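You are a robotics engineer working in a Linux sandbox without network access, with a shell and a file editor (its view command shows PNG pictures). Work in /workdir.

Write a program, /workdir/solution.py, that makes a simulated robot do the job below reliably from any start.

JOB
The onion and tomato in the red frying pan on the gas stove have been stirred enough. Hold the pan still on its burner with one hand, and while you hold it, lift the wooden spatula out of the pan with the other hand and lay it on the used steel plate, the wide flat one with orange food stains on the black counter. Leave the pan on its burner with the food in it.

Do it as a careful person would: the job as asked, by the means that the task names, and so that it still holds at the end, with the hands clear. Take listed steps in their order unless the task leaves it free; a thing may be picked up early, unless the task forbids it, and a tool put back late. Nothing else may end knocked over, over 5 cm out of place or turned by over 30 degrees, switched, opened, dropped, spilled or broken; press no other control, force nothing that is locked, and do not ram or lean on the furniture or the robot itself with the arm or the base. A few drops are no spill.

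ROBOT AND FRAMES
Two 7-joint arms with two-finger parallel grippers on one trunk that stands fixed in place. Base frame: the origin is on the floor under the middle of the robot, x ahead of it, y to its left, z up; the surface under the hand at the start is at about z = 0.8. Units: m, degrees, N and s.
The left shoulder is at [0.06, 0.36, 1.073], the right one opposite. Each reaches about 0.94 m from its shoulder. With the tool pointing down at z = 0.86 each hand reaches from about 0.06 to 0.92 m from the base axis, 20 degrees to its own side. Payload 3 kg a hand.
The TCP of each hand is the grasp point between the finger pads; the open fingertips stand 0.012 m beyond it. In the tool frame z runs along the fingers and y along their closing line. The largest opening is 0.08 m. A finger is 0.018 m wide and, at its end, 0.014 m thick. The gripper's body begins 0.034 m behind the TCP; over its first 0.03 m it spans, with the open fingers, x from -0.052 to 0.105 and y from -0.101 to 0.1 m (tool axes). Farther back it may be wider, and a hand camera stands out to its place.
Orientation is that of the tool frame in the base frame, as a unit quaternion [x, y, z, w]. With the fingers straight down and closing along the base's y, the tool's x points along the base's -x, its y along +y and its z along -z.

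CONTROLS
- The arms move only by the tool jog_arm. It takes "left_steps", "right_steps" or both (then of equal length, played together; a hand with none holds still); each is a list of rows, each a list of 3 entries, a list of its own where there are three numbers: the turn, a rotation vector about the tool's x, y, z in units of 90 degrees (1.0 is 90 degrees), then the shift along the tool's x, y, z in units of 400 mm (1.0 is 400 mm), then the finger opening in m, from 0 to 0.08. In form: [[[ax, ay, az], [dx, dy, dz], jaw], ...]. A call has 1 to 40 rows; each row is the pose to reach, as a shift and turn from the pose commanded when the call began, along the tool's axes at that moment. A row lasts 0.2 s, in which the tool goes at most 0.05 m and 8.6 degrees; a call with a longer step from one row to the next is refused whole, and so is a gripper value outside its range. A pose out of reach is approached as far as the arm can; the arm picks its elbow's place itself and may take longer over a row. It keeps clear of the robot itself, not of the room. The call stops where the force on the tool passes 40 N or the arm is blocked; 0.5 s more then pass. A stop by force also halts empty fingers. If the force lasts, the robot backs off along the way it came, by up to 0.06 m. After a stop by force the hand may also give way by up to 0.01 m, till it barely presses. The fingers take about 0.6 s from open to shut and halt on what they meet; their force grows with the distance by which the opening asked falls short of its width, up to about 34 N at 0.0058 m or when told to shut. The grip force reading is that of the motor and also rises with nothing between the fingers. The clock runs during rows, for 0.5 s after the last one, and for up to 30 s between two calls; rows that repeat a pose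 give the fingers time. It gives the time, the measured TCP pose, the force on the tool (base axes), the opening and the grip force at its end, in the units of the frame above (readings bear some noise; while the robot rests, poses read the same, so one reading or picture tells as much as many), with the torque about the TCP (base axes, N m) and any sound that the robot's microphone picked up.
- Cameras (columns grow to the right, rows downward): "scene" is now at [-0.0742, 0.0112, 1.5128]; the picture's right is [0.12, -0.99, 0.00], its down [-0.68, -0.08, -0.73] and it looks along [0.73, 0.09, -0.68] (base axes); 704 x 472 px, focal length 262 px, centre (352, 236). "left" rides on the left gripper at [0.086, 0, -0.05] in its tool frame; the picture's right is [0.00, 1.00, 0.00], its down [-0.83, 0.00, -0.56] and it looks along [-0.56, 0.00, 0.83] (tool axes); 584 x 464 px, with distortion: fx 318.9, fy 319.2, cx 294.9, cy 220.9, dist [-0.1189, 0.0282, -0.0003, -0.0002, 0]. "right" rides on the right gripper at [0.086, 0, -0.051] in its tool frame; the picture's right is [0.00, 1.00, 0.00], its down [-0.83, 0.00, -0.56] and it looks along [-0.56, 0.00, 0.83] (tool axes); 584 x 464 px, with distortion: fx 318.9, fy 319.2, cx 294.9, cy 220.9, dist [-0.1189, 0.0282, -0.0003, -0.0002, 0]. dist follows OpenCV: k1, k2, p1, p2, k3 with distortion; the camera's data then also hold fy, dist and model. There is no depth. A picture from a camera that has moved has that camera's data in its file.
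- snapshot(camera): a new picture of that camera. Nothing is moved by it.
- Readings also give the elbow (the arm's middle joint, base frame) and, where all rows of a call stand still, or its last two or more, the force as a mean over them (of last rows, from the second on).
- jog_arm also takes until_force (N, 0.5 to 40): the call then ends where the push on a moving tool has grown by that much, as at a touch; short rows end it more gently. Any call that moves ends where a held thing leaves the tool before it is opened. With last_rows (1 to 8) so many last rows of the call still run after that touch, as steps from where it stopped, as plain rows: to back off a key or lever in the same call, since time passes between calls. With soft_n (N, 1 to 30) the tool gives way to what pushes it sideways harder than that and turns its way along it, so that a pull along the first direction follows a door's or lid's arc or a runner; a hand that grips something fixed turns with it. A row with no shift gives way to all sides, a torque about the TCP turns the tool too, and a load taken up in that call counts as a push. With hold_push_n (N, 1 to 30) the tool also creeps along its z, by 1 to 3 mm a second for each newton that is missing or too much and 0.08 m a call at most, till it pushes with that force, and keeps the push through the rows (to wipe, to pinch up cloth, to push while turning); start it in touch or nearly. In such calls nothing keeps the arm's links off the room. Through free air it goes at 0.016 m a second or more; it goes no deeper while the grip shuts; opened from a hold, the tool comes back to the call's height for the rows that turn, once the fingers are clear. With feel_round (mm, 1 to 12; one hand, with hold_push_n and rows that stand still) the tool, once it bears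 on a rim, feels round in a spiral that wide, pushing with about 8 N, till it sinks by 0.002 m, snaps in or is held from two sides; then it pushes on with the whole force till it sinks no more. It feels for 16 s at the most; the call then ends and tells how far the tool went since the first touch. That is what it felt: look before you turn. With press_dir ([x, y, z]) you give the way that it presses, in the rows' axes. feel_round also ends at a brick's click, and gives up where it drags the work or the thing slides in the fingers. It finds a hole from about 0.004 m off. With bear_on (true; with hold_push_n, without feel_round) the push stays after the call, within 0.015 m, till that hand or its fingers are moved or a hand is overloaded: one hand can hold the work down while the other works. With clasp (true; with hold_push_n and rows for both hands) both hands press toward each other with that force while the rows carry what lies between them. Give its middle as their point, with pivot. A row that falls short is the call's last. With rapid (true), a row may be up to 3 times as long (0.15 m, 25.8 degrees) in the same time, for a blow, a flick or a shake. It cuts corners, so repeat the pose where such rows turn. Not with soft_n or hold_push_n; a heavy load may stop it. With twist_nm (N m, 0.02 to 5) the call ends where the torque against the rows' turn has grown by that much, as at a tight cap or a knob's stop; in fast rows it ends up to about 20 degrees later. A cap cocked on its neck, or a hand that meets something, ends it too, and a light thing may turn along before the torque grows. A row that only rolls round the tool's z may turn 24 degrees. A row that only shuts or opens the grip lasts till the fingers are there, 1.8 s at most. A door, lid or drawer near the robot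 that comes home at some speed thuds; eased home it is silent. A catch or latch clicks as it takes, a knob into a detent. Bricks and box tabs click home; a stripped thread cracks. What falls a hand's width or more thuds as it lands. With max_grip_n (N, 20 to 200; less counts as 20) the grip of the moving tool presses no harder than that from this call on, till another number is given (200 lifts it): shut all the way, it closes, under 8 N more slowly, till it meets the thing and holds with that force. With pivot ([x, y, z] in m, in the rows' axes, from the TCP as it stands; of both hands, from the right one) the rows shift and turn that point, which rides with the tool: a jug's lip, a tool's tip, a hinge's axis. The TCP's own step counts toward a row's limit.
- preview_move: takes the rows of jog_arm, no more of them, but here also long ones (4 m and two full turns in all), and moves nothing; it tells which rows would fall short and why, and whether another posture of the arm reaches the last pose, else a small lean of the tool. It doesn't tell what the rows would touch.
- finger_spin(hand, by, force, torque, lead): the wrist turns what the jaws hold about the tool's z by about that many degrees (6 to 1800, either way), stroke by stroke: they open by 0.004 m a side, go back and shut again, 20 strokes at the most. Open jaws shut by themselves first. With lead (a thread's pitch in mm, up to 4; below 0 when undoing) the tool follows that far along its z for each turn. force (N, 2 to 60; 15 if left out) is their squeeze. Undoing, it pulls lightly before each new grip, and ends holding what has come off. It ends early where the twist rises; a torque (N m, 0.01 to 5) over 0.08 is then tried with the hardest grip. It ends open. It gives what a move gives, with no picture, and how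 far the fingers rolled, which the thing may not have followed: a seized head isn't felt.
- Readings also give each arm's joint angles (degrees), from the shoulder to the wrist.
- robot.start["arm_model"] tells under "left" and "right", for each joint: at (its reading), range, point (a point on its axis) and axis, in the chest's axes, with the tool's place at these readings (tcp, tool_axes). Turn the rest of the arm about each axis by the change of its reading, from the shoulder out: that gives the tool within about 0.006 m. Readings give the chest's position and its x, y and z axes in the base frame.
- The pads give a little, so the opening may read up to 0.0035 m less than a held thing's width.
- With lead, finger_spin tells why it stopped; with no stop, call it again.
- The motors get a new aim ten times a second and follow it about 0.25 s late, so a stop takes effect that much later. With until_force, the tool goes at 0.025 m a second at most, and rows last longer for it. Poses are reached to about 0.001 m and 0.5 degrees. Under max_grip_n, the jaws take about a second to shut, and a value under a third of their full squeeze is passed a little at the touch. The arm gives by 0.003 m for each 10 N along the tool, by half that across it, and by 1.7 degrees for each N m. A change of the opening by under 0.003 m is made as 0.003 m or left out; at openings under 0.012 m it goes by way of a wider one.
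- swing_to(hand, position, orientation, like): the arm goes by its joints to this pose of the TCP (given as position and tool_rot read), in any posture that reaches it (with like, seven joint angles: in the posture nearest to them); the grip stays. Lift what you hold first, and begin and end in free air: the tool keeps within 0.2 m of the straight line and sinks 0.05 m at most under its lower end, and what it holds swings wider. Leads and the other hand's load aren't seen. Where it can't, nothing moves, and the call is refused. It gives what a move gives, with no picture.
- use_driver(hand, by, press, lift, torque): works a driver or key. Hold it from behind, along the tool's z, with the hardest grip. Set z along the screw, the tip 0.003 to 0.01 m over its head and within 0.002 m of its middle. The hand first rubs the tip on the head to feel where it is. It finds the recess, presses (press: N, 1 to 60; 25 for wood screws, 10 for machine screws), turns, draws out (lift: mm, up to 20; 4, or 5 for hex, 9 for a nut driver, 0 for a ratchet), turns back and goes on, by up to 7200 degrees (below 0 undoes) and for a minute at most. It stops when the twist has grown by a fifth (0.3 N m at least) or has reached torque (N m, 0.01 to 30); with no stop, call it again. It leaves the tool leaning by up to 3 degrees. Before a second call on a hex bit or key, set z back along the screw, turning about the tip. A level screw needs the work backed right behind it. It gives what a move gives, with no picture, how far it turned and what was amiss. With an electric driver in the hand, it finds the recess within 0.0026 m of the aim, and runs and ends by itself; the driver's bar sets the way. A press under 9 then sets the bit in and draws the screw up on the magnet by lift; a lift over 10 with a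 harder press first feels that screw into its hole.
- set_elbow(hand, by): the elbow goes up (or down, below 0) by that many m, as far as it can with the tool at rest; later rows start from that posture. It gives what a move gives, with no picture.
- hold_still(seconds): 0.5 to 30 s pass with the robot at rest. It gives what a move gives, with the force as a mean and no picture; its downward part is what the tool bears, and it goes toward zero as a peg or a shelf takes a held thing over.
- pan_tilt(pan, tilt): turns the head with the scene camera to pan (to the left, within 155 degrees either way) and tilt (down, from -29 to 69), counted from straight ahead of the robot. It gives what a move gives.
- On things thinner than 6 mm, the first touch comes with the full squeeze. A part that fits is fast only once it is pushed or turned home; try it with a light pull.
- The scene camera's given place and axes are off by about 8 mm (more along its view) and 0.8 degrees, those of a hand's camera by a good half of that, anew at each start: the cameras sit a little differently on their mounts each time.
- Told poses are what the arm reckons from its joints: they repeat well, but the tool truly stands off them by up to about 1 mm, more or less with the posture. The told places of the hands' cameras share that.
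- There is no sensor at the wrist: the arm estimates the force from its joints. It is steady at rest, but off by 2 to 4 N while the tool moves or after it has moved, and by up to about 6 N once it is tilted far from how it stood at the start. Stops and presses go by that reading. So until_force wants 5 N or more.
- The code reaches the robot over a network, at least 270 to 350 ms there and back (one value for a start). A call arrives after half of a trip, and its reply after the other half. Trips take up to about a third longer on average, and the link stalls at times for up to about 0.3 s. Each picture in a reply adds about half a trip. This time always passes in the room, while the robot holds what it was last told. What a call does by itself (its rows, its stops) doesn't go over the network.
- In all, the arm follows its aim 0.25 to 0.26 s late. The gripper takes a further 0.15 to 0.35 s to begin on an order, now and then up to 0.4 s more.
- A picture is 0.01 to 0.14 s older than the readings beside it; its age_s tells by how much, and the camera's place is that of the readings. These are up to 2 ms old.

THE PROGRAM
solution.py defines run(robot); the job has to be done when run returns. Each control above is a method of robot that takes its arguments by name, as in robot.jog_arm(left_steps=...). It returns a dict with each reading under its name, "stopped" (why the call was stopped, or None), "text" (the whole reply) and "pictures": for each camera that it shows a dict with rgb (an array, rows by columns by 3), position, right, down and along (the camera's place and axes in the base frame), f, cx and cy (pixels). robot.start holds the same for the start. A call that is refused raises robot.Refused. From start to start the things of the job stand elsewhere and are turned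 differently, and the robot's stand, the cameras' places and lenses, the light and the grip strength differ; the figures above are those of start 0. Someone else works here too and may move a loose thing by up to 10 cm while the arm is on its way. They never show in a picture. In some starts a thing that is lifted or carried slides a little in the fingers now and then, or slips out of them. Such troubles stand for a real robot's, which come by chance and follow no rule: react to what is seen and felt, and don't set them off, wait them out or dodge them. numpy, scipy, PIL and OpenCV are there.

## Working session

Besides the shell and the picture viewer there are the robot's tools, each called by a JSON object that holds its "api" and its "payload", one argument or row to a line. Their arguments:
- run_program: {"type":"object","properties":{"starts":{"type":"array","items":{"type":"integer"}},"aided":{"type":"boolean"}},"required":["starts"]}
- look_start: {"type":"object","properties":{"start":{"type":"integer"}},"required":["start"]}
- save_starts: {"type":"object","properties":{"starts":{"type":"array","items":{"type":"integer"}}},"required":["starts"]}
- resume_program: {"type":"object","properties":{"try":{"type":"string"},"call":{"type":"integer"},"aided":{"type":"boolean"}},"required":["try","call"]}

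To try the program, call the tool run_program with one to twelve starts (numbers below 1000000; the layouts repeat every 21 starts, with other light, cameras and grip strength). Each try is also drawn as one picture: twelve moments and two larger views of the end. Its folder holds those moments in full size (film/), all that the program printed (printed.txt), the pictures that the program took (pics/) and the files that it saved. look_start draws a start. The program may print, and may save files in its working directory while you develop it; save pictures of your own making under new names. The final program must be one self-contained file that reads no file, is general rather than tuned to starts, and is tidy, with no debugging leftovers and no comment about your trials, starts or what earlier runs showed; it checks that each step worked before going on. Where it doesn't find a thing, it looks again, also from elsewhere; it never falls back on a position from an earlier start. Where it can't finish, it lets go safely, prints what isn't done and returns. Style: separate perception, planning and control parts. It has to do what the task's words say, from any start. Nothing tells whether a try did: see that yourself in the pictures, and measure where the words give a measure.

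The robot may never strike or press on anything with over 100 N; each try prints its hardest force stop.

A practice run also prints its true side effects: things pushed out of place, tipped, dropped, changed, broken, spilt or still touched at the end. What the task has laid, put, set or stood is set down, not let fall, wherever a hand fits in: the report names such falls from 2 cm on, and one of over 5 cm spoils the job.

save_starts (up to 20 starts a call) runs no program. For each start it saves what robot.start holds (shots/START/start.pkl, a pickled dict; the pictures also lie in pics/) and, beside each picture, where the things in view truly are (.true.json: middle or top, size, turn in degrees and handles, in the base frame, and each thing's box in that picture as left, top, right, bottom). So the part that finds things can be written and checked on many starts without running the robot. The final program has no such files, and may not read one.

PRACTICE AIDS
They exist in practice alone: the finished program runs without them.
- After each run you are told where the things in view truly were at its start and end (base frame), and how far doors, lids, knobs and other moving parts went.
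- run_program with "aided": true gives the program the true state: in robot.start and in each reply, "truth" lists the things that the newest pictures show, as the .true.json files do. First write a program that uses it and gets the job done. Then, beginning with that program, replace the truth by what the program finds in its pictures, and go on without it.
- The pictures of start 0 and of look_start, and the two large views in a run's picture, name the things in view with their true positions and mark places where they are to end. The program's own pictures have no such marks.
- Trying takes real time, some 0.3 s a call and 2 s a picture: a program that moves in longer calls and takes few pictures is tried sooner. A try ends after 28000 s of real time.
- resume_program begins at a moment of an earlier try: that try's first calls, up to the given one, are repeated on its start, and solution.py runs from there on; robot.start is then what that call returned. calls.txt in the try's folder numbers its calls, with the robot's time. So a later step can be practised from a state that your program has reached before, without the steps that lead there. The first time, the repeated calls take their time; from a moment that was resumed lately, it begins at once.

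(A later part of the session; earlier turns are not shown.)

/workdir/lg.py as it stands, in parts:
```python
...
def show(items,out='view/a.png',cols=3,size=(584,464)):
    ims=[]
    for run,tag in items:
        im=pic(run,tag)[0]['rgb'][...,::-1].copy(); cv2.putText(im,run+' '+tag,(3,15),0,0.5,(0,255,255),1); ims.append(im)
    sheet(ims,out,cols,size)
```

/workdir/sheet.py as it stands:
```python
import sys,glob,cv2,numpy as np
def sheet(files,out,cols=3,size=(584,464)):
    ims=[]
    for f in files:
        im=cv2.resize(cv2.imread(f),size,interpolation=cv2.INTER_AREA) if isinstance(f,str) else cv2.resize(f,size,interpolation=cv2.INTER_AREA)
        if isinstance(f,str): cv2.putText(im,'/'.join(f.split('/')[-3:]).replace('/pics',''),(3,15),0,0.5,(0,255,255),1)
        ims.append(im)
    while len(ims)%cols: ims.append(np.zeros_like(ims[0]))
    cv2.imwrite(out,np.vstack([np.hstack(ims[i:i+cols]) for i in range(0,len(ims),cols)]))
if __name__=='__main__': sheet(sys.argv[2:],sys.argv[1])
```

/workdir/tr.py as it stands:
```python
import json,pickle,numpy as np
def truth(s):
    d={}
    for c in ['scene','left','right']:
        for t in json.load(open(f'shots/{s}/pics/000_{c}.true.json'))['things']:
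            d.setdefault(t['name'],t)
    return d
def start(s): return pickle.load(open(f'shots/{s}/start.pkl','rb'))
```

```bash
cd /workdir; ls; ls runs; wc -l src/*.py; cat src/a_base.py; cat src/b_view.py
```

```text
aided.py
ctl.py
dev.py
dv.py
exp1.py
lg.py
mounts.pkl
pics
runs
sfm.py
sheet.py
shots
solution.py
src
start0
t1.py
t2.py
t3.py
t4.py
tr.py
view
003_start0
004_start0
005_start0
006_start13
006_start19
006_start2
006_start7
   78 src/a_base.py
  129 src/b_view.py
  182 src/c_find.py
  389 total
"""Hold the frying pan by its handle and move the wooden spatula to the used plate.

Perception fits outline models of the things to the pictures, planning turns the
results into hand poses, control moves the arms, and the job checks every step.
Lengths are in metres, angles in degrees, places in the base frame.
"""
from collections import namedtuple

import cv2
import numpy as np
from scipy.spatial.transform import Rotation

UP = np.array([0.0, 0.0, 1.0])
COUNTER_Z = 0.8

# Sizes of the things; their places always come from the pictures.
PAN_RADIUS = 0.117
PAN_DEPTH = 0.047
PLATE_RADIUS = 0.119
PLATE_FLOOR_Z = COUNTER_Z + 0.004
PLATE_RIM_Z = COUNTER_Z + 0.021
SPATULA_LENGTH = 0.262
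SPATULA_THICKNESS = 0.008

# A bar's outline: half widths at distances from its free end, and half its thickness.
Shape = namedtuple("Shape", "stations half_widths half_thickness")
PAN_HANDLE = Shape((0.008, 0.025, 0.07, 0.12), (0.0135, 0.0155, 0.0145, 0.0135), 0.010)
PAN_HANDLE_REACH = 0.291
SPATULA = Shape((0.008, 0.05, 0.08, 0.13, 0.15, 0.19),
                (0.0103, 0.0103, 0.0098, 0.0098, 0.0113, 0.0168), SPATULA_THICKNESS / 2)


class Failure(Exception):
    """A step of the job could not be done."""


def heading(yaw):
    """Level unit vector(s) in the direction yaw."""
    yaw = np.radians(yaw)
    return np.stack([np.cos(yaw), np.sin(yaw), np.zeros_like(yaw)], axis=-1)


def bearing(vector):
    return np.degrees(np.arctan2(vector[..., 1], vector[..., 0]))


def wrap(angle):
    return (angle + 180.0) % 360.0 - 180.0


def unit(vector):
    return vector / np.linalg.norm(vector, axis=-1, keepdims=True)


def level_distance(a, b):
    return np.linalg.norm((np.asarray(a)[..., :2] - np.asarray(b)[..., :2]), axis=-1)


def bar_axes(yaw, dip):
    """Axes along, across and square to a bar that runs toward yaw and sinks by dip."""
    dip = np.radians(dip)[..., None]
    ahead = heading(yaw)
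    return (ahead * np.cos(dip) - UP * np.sin(dip), heading(yaw + 90.0),
            ahead * np.sin(dip) + UP * np.cos(dip))


class Bar:
    """A handle or shaft: its free end, and the yaw and dip at which it runs on from there."""

    def __init__(self, params):
        self.params = np.array(params, float)
        self.end, self.yaw, self.dip = self.params[:3], wrap(self.params[3]), self.params[4]
        self.along, self.across, self.normal = bar_axes(self.yaw, self.dip)

    def at(self, distance):
        return self.end + np.multiply.outer(distance, self.along)


# ------------------------------------------------------------------ perception

class View:
    """One picture with its camera model and the feature images that the fits use."""

    def __init__(self, picture, mount_error=(0.0, 0.0, 0.0, 0.0)):
        """mount_error: the camera's shift along its own axes and its roll in degrees."""
        u, _, vt = np.linalg.svd(np.array([picture[k] for k in ("right", "down", "along")]).T)
        told_axes = u @ vt
        self.origin = np.asarray(picture["position"]) + told_axes @ mount_error[:3]
        self.axes = told_axes @ Rotation.from_euler("z", mount_error[3], degrees=True).as_matrix()
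        self.focal = np.array([picture["f"], picture.get("fy", picture["f"])], np.float32)
        self.centre = np.array([picture["cx"], picture["cy"]], np.float32)
        self.dist = np.asarray(picture.get("dist", np.zeros(5)), np.float32)

        colour = cv2.GaussianBlur(picture["rgb"].astype(np.float32), (0, 0), 0.8)
        colour *= 60.0 / np.percentile(colour.mean(axis=2), 30)
        log = np.log(colour + 10.0)
        red, green, blue = (log[..., k] - log[..., 1] for k in range(3))
        self.light = np.log(colour.mean(axis=2) + 10.0)
        self.redness = red - np.median(red)
        self.yellowness = np.median(blue) - blue
        self.food = ramp(self.redness, 0.15, 0.25) * ramp(self.light, 4.6, 4.9) * ramp(self.yellowness, 1.1, 0.8)
        self.stain = ramp(self.yellowness, 0.06, 0.12) * ramp(self.light, 4.6, 4.9)
        self.wood = (ramp(self.redness, 0.05, 0.12) * ramp(self.redness, 0.30, 0.21)
                     * ramp(self.yellowness, 0.02, 0.09) * ramp(self.yellowness, 0.34, 0.24)
                     * ramp(self.light, 3.85, 4.2) * ramp(self.light, 5.15, 4.85))
        self.layers = np.dstack([self.light, self.redness, self.yellowness, self.wood]).astype(np.float32)

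    def pixels(self, local):
        """Pixels of points given in the camera's axes; far outside where they are not in view."""
        depth = np.maximum(local[..., 2], 1e-4)
        x, y = local[..., 0] / depth, local[..., 1] / depth
        r2 = np.minimum(x * x + y * y, 4.0)
        k1, k2, p1, p2, k3 = self.dist
        radial = 1 + r2 * (k1 + r2 * (k2 + r2 * k3))
        bent = np.stack([x * radial + 2 * p1 * x * y + p2 * (r2 + 2 * x * x),
                         y * radial + 2 * p2 * x * y + p1 * (r2 + 2 * y * y)], axis=-1)
        bent[r2 >= 4.0] = 9.0
        return (bent * self.focal + self.centre).astype(np.float32)

    def project(self, points):
        return self.pixels((points - self.origin).astype(np.float32) @ self.axes.astype(np.float32))

    def rays(self, pixels):
        matrix = np.array([[self.focal[0], 0, self.centre[0]], [0, self.focal[1], self.centre[1]], [0, 0, 1]])
        flat = cv2.undistortPoints(np.asarray(pixels, float).reshape(-1, 1, 2), matrix, self.dist)[:, 0]
        return np.c_[flat, np.ones(len(flat))] @ self.axes.T

    def on_level(self, pixels, height):
        """Where the pixels' rays come down to the given height(s)."""
        rays = self.rays(pixels)
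        return self.origin + rays * ((height - self.origin[2]) / np.minimum(rays[:, 2], -1e-3))[:, None]

    def pixel_size(self, points):
        return np.linalg.norm(points - self.origin, axis=-1, keepdims=True) / self.focal[0]

    def sample(self, image, points):
        return read_pixels(image, self.project(points))


def ramp(values, zero, one):
    return np.clip((values - zero) / (one - zero), 0.0, 1.0)


def read_pixels(image, pixels):
    """Interpolated image values, NaN outside the picture."""
    rows = pixels.reshape(pixels.shape[0], -1, 2)
    values = cv2.remap(image, rows, None, cv2.INTER_LINEAR,
                       borderMode=cv2.BORDER_CONSTANT, borderValue=(np.nan,) * 4)
    return values.reshape(pixels.shape[:-1] + image.shape[2:])


def votes(contrast, scale):
    """Contrasts as bounded votes, so that no single strong edge rules a fit."""
    return np.nan_to_num(contrast / (np.abs(contrast) + scale))


def climb(score, guess, spread, rounds=14, crowd=160):
    """Cross-entropy search for the parameters with the highest score near a guess."""
    rng = np.random.default_rng(0)
    best = mean = np.array(guess, float)
    cover = np.diag(np.square(spread))
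    for _ in range(rounds):
        tries = mean + rng.standard_normal((crowd, len(mean))) @ np.linalg.cholesky(cover).T
        tries[0], tries[1] = best, mean
        scores = score(tries)
        elite = tries[np.argsort(-scores)[:crowd // 8]]
        cover = 0.25 * cover + 0.75 * (elite - mean).T @ (elite - mean) / len(elite)
        best, mean = elite[0], elite.mean(axis=0)
    return best, float(scores.max())


def best_apart(candidates, scores, gaps, count):
    """The best candidates that differ from each other by more than gaps in some parameter."""
    chosen = []
    scores = np.array(scores, float)
    while len(chosen) < count and len(scores) and np.isfinite(scores.max()):
        chosen.append(candidates[np.argmax(scores)])
        scores[np.all(np.abs(candidates - chosen[-1]) <= gaps, axis=1)] = -np.inf
    return chosen


def calibrate_hand_camera(picture, pose, opening):
    """The camera's mount error, from the borders between the dark pads and the light fingers.

    Returns it with the strength of the match.
    """
    view = View(picture)
    border = np.vstack([np.linspace([0.0085, 0, 0.0105], [0.0085, 0, -0.004], 14),
                        np.linspace([0.0075, 0, -0.0045], [-0.0085, 0, -0.0045], 14)])

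    def match(errors, gap):
        contrast = 0.0
        roll = Rotation.from_euler("z", errors[:, 3:], degrees=True).as_matrix()
        for sign in (1, -1):
            across = np.array([0, opening / 2 + 0.0097 + sign * gap, 0])
            points = pose.place + pose.turn.apply(np.vstack([border + across, border - across]))
            local = ((points - view.origin) @ view.axes - errors[:, None, :3]) @ roll
            contrast = contrast + sign * read_pixels(view.light, view.pixels(local))
        return votes(contrast, 0.4).mean(axis=1)

    side, depth = np.arange(-0.012, 0.0121, 0.001), np.arange(-0.02, 0.0201, 0.002)
    grid = np.stack(np.meshgrid(side, side, depth, [0.0]), axis=-1).reshape(-1, 4)
    fits = [climb(lambda errors: match(errors, 0.0006), guess, [0.001, 0.001, 0.002, 0.4])
            for guess in best_apart(grid, match(grid, 0.0015), 0.003, 3)]
    return max(fits, key=lambda fit: fit[1])
```

```bash
cd /workdir; cat src/c_find.py; cat dv.py; cat t3.py; cat t4.py
```

```text
def edge_layers(view, points, outward, gap):
    """The view's layers just inside and just outside an outline; gap is at least 1.5 pixels."""
    step = outward * np.maximum(gap, 1.5 * view.pixel_size(points))
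    return view.sample(view.layers, points - step), view.sample(view.layers, points + step)


def ring(count):
    return heading(np.arange(count) * 360.0 / count)


def disc(radius):
    return np.vstack([ring(6) * 0.3, ring(12) * 0.65, ring(18)]) * radius


def circle_layers(view, centres, radius, gap, count):
    points = centres[:, None] + radius * ring(count)
    return edge_layers(view, points, ring(count), gap)


def level_grid(x_range, y_range, step, heights):
    axes = [np.arange(low, high + step / 2, step) for low, high in (x_range, y_range)]
    return np.stack(np.meshgrid(*axes, heights), axis=-1).reshape(-1, 3)


def plate_match(view, centres, gap=0.0, count=72):
    """How well a light disc of the plate's size stands out from the dark counter."""
    inside, outside = circle_layers(view, centres, PLATE_RADIUS, gap, count)
    return votes(inside[..., 0] - outside[..., 0], 0.3).mean(axis=1)


def find_plate(view, near=None):
    """The middle of the plate's rim, or None. Without a place to look near, it must show stains."""
    if near is None:
        grid = level_grid((0.1, 0.95), (-0.7, 0.7), 0.01, [PLATE_RIM_Z])
    else:
        grid = level_grid((-0.16, 0.16), (-0.16, 0.16), 0.008, [0.0]) + near
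    fits = []
    for guess in best_apart(grid, plate_match(view, grid, 0.012, 36), 0.04, 4):
        centre, match = climb(lambda tries: plate_match(view, tries) - ((tries[:, 2] - PLATE_RIM_Z) / 0.05) ** 2,
                              guess, [0.005, 0.005, 0.003])
        stains = np.nan_to_num(view.sample(view.stain, (centre + disc(0.07))[None])).mean()
        if match > 0.42 and (near is not None or stains > 0.02):
            fits.append((match, centre))
    return max(fits, key=lambda fit: fit[0])[1] if fits else None


def pan_match(view, centres, gap=0.0, count=72):
    """How well a rim of the pan's size, dark within and light or red without, rings the food."""
    inside, outside = circle_layers(view, centres, PAN_RADIUS, gap, count)
    change = outside - inside
    rim = np.maximum(votes(change[..., 0], 0.3), votes(change[..., 1], 0.15)).mean(axis=1)
    food = np.nan_to_num(view.sample(view.food, centres[:, None] + disc(0.05) - 0.5 * PAN_DEPTH * UP))
    return rim * ramp(food.mean(axis=1), 0.0, 0.3)


def find_pan(views, near=None):
    """The middle of the pan's rim, or None."""
    heights = np.arange(0.05, 0.28, 0.02) + COUNTER_Z
    if near is None:
        grid = level_grid((0.35, 1.1), (-0.6, 0.6), 0.015, heights)
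    else:
        grid = level_grid((-0.15, 0.15), (-0.15, 0.15), 0.01, np.arange(-0.06, 0.061, 0.015)) + near
    food = sum(np.nan_to_num(view.sample(cv2.blur(view.food, (15, 15)), grid[None] - 0.5 * PAN_DEPTH * UP))[0]
               for view in views) if len(grid) < 32000 else None
    rough = sum(in_chunks(lambda part: pan_match(view, part, 0.012, 24), grid) for view in views)
    fits = [climb(lambda tries: np.mean([pan_match(view, tries) for view in views], axis=0), guess, [0.008] * 3)
            for guess in best_apart(grid, rough, 0.02, 5)]
    centre, match = max(fits, key=lambda fit: fit[1])
    return centre, match


def in_chunks(score, candidates, size=4000):
    return np.concatenate([score(candidates[k:k + size]) for k in range(0, len(candidates), size)])


def bar_outline(view, params, shape, count):
    """Points on the silhouettes of bars, with their outward directions: both sides, then the end."""
    along, across, normal = (axis[:, None] for axis in bar_axes(params[:, 3], params[:, 4]))
    end = params[:, None, :3]
    sight = unit(end - view.origin)
    side = unit(np.cross(along, sight))
    stations = np.linspace(shape.stations[0], shape.stations[-1], count)[:, None]
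    width = np.interp(stations, shape.stations, shape.half_widths) * np.abs(np.sum(side * across, -1, keepdims=True))
    height = shape.half_thickness * np.abs(np.sum(side * normal, -1, keepdims=True))
    half = (width ** 1.6 + height ** 1.6) ** (1 / 1.6)
    middle = end + stations * along

    back = unit(np.cross(side, sight))
    back = -back * np.sign(np.sum(back * along, -1, keepdims=True))
    bulge = shape.half_thickness * (1.0 - np.abs(np.sum(back * along, -1, keepdims=True)))
    cap = end + bulge * back + np.linspace(-0.45, 0.45, count // 2)[:, None] * half[:, :1] * side
    points = np.concatenate([middle + half * side, middle - half * side, cap], axis=1)
    outward = np.concatenate([np.broadcast_to(side, middle.shape), np.broadcast_to(-side, middle.shape),
                              np.broadcast_to(back, cap.shape)], axis=1)
    return points, outward


def handle_match(view, params, gap=0.0, count=30):
    """How well a black bar stands out."""
    inside, outside = edge_layers(view, *bar_outline(view, params, PAN_HANDLE, count), gap)
    return (votes(outside[..., 0] - inside[..., 0], 0.25)
            * np.nan_to_num(ramp(inside[..., 0], 5.2, 4.4))).mean(axis=1)


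def handle_of(pan, yaw):
    """Parameters of handles that run toward the pan's middle in the direction(s) yaw."""
    yaw = np.atleast_1d(yaw)
    return np.c_[pan - PAN_HANDLE_REACH * heading(yaw) + 0.01 * UP, yaw, np.full(len(yaw), 5.0)]


def find_handle(views, pan):
    """The pan's handle as a Bar, or None."""
    def match(tries):
        loose = (tries - handle_of(pan, tries[:, 3]))[:, [0, 1, 2, 4]] / [0.03, 0.03, 0.04, 20.0]
        return np.mean([handle_match(view, tries) for view in views], axis=0) - np.sum(loose ** 2, axis=1)

    sweep = handle_of(pan, np.arange(-180.0, 180.0, 0.5))
    rough = sum(handle_match(view, sweep, 0.005) for view in views)
    fits = [climb(match, guess, [0.003, 0.003, 0.004, 0.7, 1.5], rounds=18)
            for guess in best_apart(sweep, rough, 3.0, 2)]
    params, _ = max(fits, key=lambda fit: fit[1])
    return Bar(params), [handle_match(view, params[None])[0] for view in views]


def spatula_votes(view, params, gap, count):
    inside, outside = edge_layers(view, *bar_outline(view, params, SPATULA, count), gap)
    change = np.linalg.norm((outside - inside)[..., :3] * np.float32([1, 3, 3]), axis=-1)
    return np.nan_to_num(0.5 * (inside[..., 3] - outside[..., 3]) + 0.5 * inside[..., 3] * votes(change, 0.3))


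def spatula_match(view, params, gap=0.0, count=30):
    """How well a wooden shaft with a free end stands out."""
    return spatula_votes(view, params, gap, count).mean(axis=1)


def spatula_guesses(view, count=12000):
    """Spatula poses through pairs of pixels that are joined by a narrow strip of wood."""
    rng = np.random.default_rng(1)
    wood = cv2.blur(view.wood, (5, 5))
    spots = np.argwhere(wood > 0.7)[:, ::-1].astype(np.float32)
    if len(spots) < 20:
        return np.zeros((0, 5))
    first, second = (spots[rng.integers(len(spots), size=30000)] for _ in range(2))
    apart = np.linalg.norm(second - first, axis=1)
    first, second = first[apart > 25], second[apart > 25]
    strip = first[:, None] + np.linspace(0, 1, 12, dtype=np.float32)[:, None] * (second - first)[:, None]
    joined = np.flatnonzero(read_pixels(wood, strip).min(axis=1) > 0.4) if len(strip) else []
    if len(joined) == 0:
        return np.zeros((0, 5))
    picks = rng.choice(joined, 4 * count)
    heights = COUNTER_Z + np.maximum(rng.uniform(-0.03, 0.27, len(picks)), SPATULA_THICKNESS / 2)
    upper = view.on_level(first[picks], heights)
    reach = np.linalg.norm(view.on_level(second[picks], heights) - upper, axis=1)
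    lower = view.on_level(second[picks], np.maximum(heights - reach * rng.uniform(-0.2, 0.7, len(picks)), COUNTER_Z))
    span = np.linalg.norm(lower - upper, axis=1)
    along = (lower - upper) / span[:, None]
    end = upper - along * (rng.uniform(0, 1, len(picks)) * (SPATULA.stations[-1] - span))[:, None]
    dip = np.degrees(np.arcsin(-along[:, 2]))
    plausible = (span > 0.04) & (span < SPATULA.stations[-1]) & (np.abs(dip) < 45) & (end[:, 0] > 0.05)
    return np.c_[end, bearing(along), dip][plausible][:count]


def find_spatula(views, near=None):
    """The spatula as a Bar that starts at its handle's end, or None."""
    def match(tries, gap=0.0, count=30):
        return np.mean([spatula_match(view, tries, gap, count) for view in views], axis=0)

    if near is None:
        guesses = np.vstack([spatula_guesses(view) for view in views])
        if len(guesses) == 0:
            return None
        rough = in_chunks(lambda part: match(part, 0.006, 10), guesses)
        starts = best_apart(guesses, rough, [0.03, 0.03, 0.02, 15, 10], 8)
    else:
        starts = [near.params]
    fits = [climb(lambda tries: match(tries, 0.004, 16), guess, [0.008, 0.008, 0.008, 3, 4], rounds=10)
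            for guess in starts]
    fits = [climb(match, guess, [0.002, 0.002, 0.002, 1, 1.5]) for guess, _ in sorted(fits, key=lambda fit: -fit[1])[:2]]
    params, _ = max(fits, key=lambda fit: fit[1])
    return Bar(params), [(v[0, :60].mean(), v[0, 60:].mean()) for v in (spatula_votes(view, params[None], 0, 30) for view in views)]


import glob as _g
for _f in sorted(_g.glob('src/*.py')): exec(compile(open(_f).read(),_f,'exec'))
from tr import truth as truth0, start as start0
from lg import load,show
from sheet import sheet
import pickle,time,functools
if 'Pose' not in globals(): Pose=namedtuple('Pose','place turn')
def cal(st,h): return calibrate_hand_camera(st['pictures'][h],Pose(np.array(st[h+'_position']),Rotation.from_quat(st[h+'_tool_rot'])),st[h+'_opening'])[0]
class Run:
    def __init__(s,name):
        s.name=name; s.L=load(name); st=s.L[0][2]; s.m={h:cal(st,h) for h in('left','right')}; s.m['scene']=np.zeros(4)
    def e(s,tag): return [e for e in s.L if e[0]==tag][0]
    def view(s,tag,cam=None):
        t,c,r,l=s.e(tag); c=cam or c; v=View(r['pictures'][c],s.m[c]); v.rgb=r['pictures'][c]['rgb']; return v
    def tru(s,tag,n):
        for e in s.L[[x[0] for x in s.L].index(tag)::-1]:
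            for t in e[2].get('truth',[]):
                if t['name'].endswith(n): return t
def spat_true(t):
    c=np.array(t['centre']); a=unit(c-t['handles'][0]); tilt=np.degrees(np.arcsin(-a[2])); yaw=t['yaw'] if abs(wrap(t['yaw']-bearing(a)))<90 else t['yaw']+180
    if abs(abs(tilt)-t['tilt'])<2: tilt=np.sign(tilt)*t['tilt']
    return Bar(np.r_[c-0.131*bar_axes(yaw,tilt)[0],yaw,tilt])
def pan_true(t): return np.array(t['centre'])-0.087*heading(t['yaw'])
from dv import *
np.set_printoptions(suppress=True,linewidth=200)
t=time.time();E=[]
for s in range(40):
    st=start0(s);T=truth0(s);v=View(st['pictures']['scene'])
    p=find_plate(v); c,m=find_pan([v]); tp=pan_true(T['red frying pan']); tp[2]=0.993
    E.append(np.r_[(p-T['used steel plate']['centre'])*1e3 if p is not None else [np.nan]*3, plate_match(v,p[None]) if p is not None else 0,(c-tp)*1e3,m])
print(np.array(E).round(2),time.time()-t)
from dv import *
np.set_printoptions(suppress=True,linewidth=200)
for n in ['006_start2','006_start7','006_start13','006_start19']:
    r=Run(n); print(n)
    T=r.tru('L1','pan'); tp=pan_true(T); tp[2]=0.993
    th=np.array(T['handles'][0])
    for tags in ['L1','L1 L2','L1 L3','L1 L2 L3']:
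        vs=[r.view(t) for t in tags.split()]; t0=time.time()
        c,m=find_pan(vs,tp+0.03); t1=time.time(); b,q=find_handle(vs,c)
        print('  ',tags,'pan',((c-tp)*1e3).round(1),round(m,2),'handle',((b.at(0.071)-th)@np.array([b.along,b.across,UP]).T*1e3).round(1),b.params[3:].round(1),np.round(q,2),round(t1-t0,1),round(time.time()-t1,1))
    for tags in ['L1','L1 L2','R1','R1 R2','R1 R3','R1 R2 R3','E1']:
        vs=[r.view(t) for t in tags.split()]; t0=time.time(); tb=spat_true(r.tru(tags.split()[-1],'spatula'))
        f=find_spatula(vs)
        if f: b,q=f; print('  ',tags,'spat',((b.at(0.03)-tb.at(0.03))@np.array([tb.along,tb.across,tb.normal]).T*1e3).round(1),(b.params-tb.params)[3:].round(1),np.round(q,2).tolist(),round(time.time()-t0,1))
    for tag in['P1','P2','P3','E1']:
        v=r.view(tag); tp=np.array(r.tru(tag,'plate')['centre']); tp[2]=0.821
        p=find_plate(v,tp+[0.03,0.05,0]); print('  ',tag,None if p is None else (((p-tp)*1e3).round(1),plate_match(v,p[None]).round(2)))
```

```bash
cd /workdir; cat ctl.py; cat aided.py; cat lg.py; cat sheet.py; nproc; free -g
```

```text
import numpy as np, pickle
from scipy.spatial.transform import Rotation as Rot
def unit(v): v=np.asarray(v,float); return v/np.linalg.norm(v)
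def frame(yaw,pitch=0,roll=0):
    # fingers down, camera side toward -heading; pitch>0: fingers point ahead
    return Rot.from_euler('z',yaw,degrees=True)*Rot.from_euler('y',-pitch,degrees=True)*Rot.from_euler('x',roll,degrees=True)*Rot.from_quat([0,1,0,0])
class C:
    def __init__(s,robot):
        s.r=robot; s.last=robot.start; s.jaw={'left':0.08,'right':0.08}; s.log=[]
    def pose(s,h): return np.array(s.last[h+'_position']),Rot.from_quat(s.last[h+'_tool_rot'])
    def rows(s,h,p,R,step=0.04,jaw=None,n=None):
        p0,R0=s.pose(h); d=R0.inv().apply(np.array(p)-p0); w=(R0.inv()*R).as_rotvec(degrees=True)
        if jaw is not None: s.jaw[h]=jaw
        n=n or max(1,int(np.ceil(max(np.linalg.norm(d)/step,np.linalg.norm(w)/7.5))))
        return [[(w*k/n/90).tolist(),(d*k/n/0.4).tolist(),s.jaw[h]] for k in range(1,n+1)]
    def go(s,h,p,R,step=0.04,jaw=None,n=None,**kw):
        s.last=s.r.jog_arm(**{h+'_steps':s.rows(h,p,R,step,jaw,n)},**kw)
        q,Q=s.pose(h)
        if s.last['stopped'] or np.linalg.norm(q-p)>0.004: print('!!',h,'t',s.last['t'],'err',np.round(q-p,4),round(np.degrees((Q.inv()*R).magnitude()),1),'stop',s.last['stopped'],'open',s.last[h+'_opening'],s.last[h+'_joint angles'])
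        return s.last
    def snap(s,c,tag=''):
        r=s.r.snapshot(camera=c); s.log.append((tag,c,r,s.last)); return r
    def save(s,name): pickle.dump(s.log,open(name,'wb'))
def hd(a): return np.array([np.cos(np.radians(a)),np.sin(np.radians(a)),0])
Z=np.array([0,0,1.])
def run(robot):
    c=C(robot)
    try: job(robot,c)
    finally: c.save('log.pkl')
def job(robot,c):
    T={}; rng=np.random.default_rng(int(robot.start['left_position'][0]*1e4))
    def upd(r,tag=''):
        for t in r.get('truth',[]):
            n=t['name']
            if n in T and n in('red frying pan','used steel plate') and np.linalg.norm(np.subtract(T[n]['centre'],t['centre']))>0.003: print('MOVED',tag,n,T[n]['centre'],t['centre'],t['yaw'])
            T[n]=t
    def snap(cam,tag):
        r=c.snap(cam,tag); upd(r,tag)
        s={t['name']:t for t in r['truth']}
        if 'wooden spatula' in s and tag[0] in 'HP':
            s=s['wooden spatula']; p,R=c.pose('right')
            print(' ',tag,'inhand',np.round(R.inv().apply(s['centre']-p),3),s['tilt'],c.last['right_opening'],end=';')
    upd(robot.start); c.log.append(('start','all',robot.start,robot.start))
    def panh():
        p=T['red frying pan']; return np.array(p['handles'][0])+0.04*hd(p['yaw'])+0.003*Z,p['yaw']-180
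    def spat():
        s=T['wooden spatula']; d=np.array(s['handles'][0])-s['centre']; d=unit(d)
        return np.array(s['centre'])+0.10*d, np.degrees(np.arctan2(-d[1],-d[0]))
    J=lambda s: rng.normal(0,s,3)
    g,y=panh(); pc=g+0.26*hd(y)
    c.go('left',[pc[0]-0.17,pc[1]+0.07,1.22]+J(0.01),frame(0)); snap('left','L1')
    c.go('left',g+[0,0,0.13]+0.04*hd(y)+0.07*hd(y+90)+J(0.004),frame(y)); snap('left','L2')
    c.go('left',g+[0,0,0.08]+0.0*hd(y)+J(0.003),frame(y,5)); snap('left','L3')
    g,y=panh(); R=frame(y,30)
    c.go('left',g-0.05*R.apply(Z),R); snap('left','L4')
    g,y=panh(); R=frame(y,30)
    c.go('left',g,R,step=0.015)
    c.go('left',g,R,jaw=0,n=5); snap('left','L5')
    g,y=spat(); R=frame(y)
    c.go('right',g+[0,0,0.14]-0.03*hd(y)-0.08*hd(y+90)+J(0.004),frame(y)); snap('right','R1')
    c.go('right',g+[0,0,0.10]+J(0.003),R); snap('right','R2')
    g,y=spat(); R=frame(y)
    c.go('right',g+[0,0,0.05]+J(0.001),R); snap('right','R3')
    g,y=spat(); R=frame(y); g=g+0.002*Z
    c.go('right',g,R,step=0.015)
    c.go('right',g,R,jaw=0,n=5); snap('right','H0')
    ax=hd(y)*np.cos(np.radians(19))-Z*np.sin(np.radians(19))
    tip=g+0.23*ax; tl=R.inv().apply(tip-g)
    def at(dt,pitch,roll):
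        Q=Rot.from_rotvec(hd(y+90)*pitch,degrees=True)*Rot.from_rotvec(ax*roll,degrees=True)*R
        return tip+dt-Q.apply(tl),Q
    c.go('right',*at(-0.02*hd(y)+0.012*Z,6,0),n=6)
    c.go('right',*at(-0.03*hd(y)+0.04*Z-0.02*hd(y+90),6,48),n=12)
    c.go('right',*at(-0.04*hd(y)+0.075*Z-0.02*hd(y+90),0,0),n=10); snap('right','H1')
    p,_=c.pose('right'); c.go('right',p-0.12*hd(y)-0.05*hd(y+90),R,step=0.03); snap('scene','H2')
    pl=np.array(T['used steel plate']['centre'])
    y2=None
    for yy in [60,75,90,105,120,45]:
        p=pl-0.14*hd(yy); q=p.copy(); q[2]=0.834; p[2]=1.08
        rows=c.rows('right',p,frame(yy),n=1)+c.rows('right',q,frame(yy,14),n=1)
        r=robot.preview_move(right_steps=rows); print('\n',yy,r['text'][:300],[k for k in r if k not in('text',)] if yy==60 else '')
        if y2 is None and 'short' not in r['text']: y2=yy
        if y2: break
    y2=y2 or 90
    p=pl-0.14*hd(y2); p[2]=1.08
    c.go('right',p,frame(y2),step=0.03); snap('right','P1')
    pl=np.array(T['used steel plate']['centre'])
    p=pl-0.14*hd(y2); p[2]=0.93
    c.go('right',p,frame(y2,14),step=0.03); snap('right','P2'); snap('scene','P2s')
    pl=np.array(T['used steel plate']['centre'])
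    p=pl-0.14*hd(y2); p[2]=0.86
    c.go('right',p,frame(y2,14),step=0.02); snap('right','P3')
    p[2]=0.833
    c.go('right',p,frame(y2,14),step=0.005,until_force=6); print(c.last['right_joint angles'])
    c.go('right',p,frame(y2,14),jaw=0.05,n=4)
    c.go('right',p+0.16*Z+0.03*hd(y2),frame(y2),step=0.03); snap('right','E1')
    g,R=c.pose('left')
    c.go('left',g,R,jaw=0.08,n=4)
    c.go('left',g-0.12*R.apply(Z),R); snap('left','E2'); snap('scene','E3')
import pickle,glob,numpy as np,cv2
from sheet import sheet
def load(run): return pickle.load(open(f'runs/{run}/log.pkl','rb'))
def pic(run,tag):
    for t,c,r,l in load(run):
        if t==tag: return r['pictures'][c],r,l
def show(items,out='view/a.png',cols=3,size=(584,464)):
    ims=[]
    for run,tag in items:
        im=pic(run,tag)[0]['rgb'][...,::-1].copy(); cv2.putText(im,run+' '+tag,(3,15),0,0.5,(0,255,255),1); ims.append(im)
    sheet(ims,out,cols,size)
import sys,glob,cv2,numpy as np
def sheet(files,out,cols=3,size=(584,464)):
    ims=[]
    for f in files:
        im=cv2.resize(cv2.imread(f),size,interpolation=cv2.INTER_AREA) if isinstance(f,str) else cv2.resize(f,size,interpolation=cv2.INTER_AREA)
        if isinstance(f,str): cv2.putText(im,'/'.join(f.split('/')[-3:]).replace('/pics',''),(3,15),0,0.5,(0,255,255),1)
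        ims.append(im)
    while len(ims)%cols: ims.append(np.zeros_like(ims[0]))
    cv2.imwrite(out,np.vstack([np.hstack(ims[i:i+cols]) for i in range(0,len(ims),cols)]))
if __name__=='__main__': sheet(sys.argv[2:],sys.argv[1])
2
               total        used        free      shared  buff/cache   available
Mem:               3           0           3           0           0           3
Swap:              0           0           0
```

```bash
cd /workdir; python -c "
from dv import *
show([('006_start13',t) for t in ['L1','L2','L4','R1','R2','R3','H0','H1','P1','P2','P3','E1']],cols=4,size=(440,350))
sheet(['shots/1/pics/000_scene.png','shots/28/pics/000_scene.png','shots/4/pics/000_scene.png','shots/13/pics/000_scene.png'],'view/b.png',2,(704,472))
"; ls shots/1/pics
```

```text
000_left.json
000_left.png
000_left.true.json
000_right.json
000_right.png
000_right.true.json
000_scene.json
000_scene.png
000_scene.true.json
```

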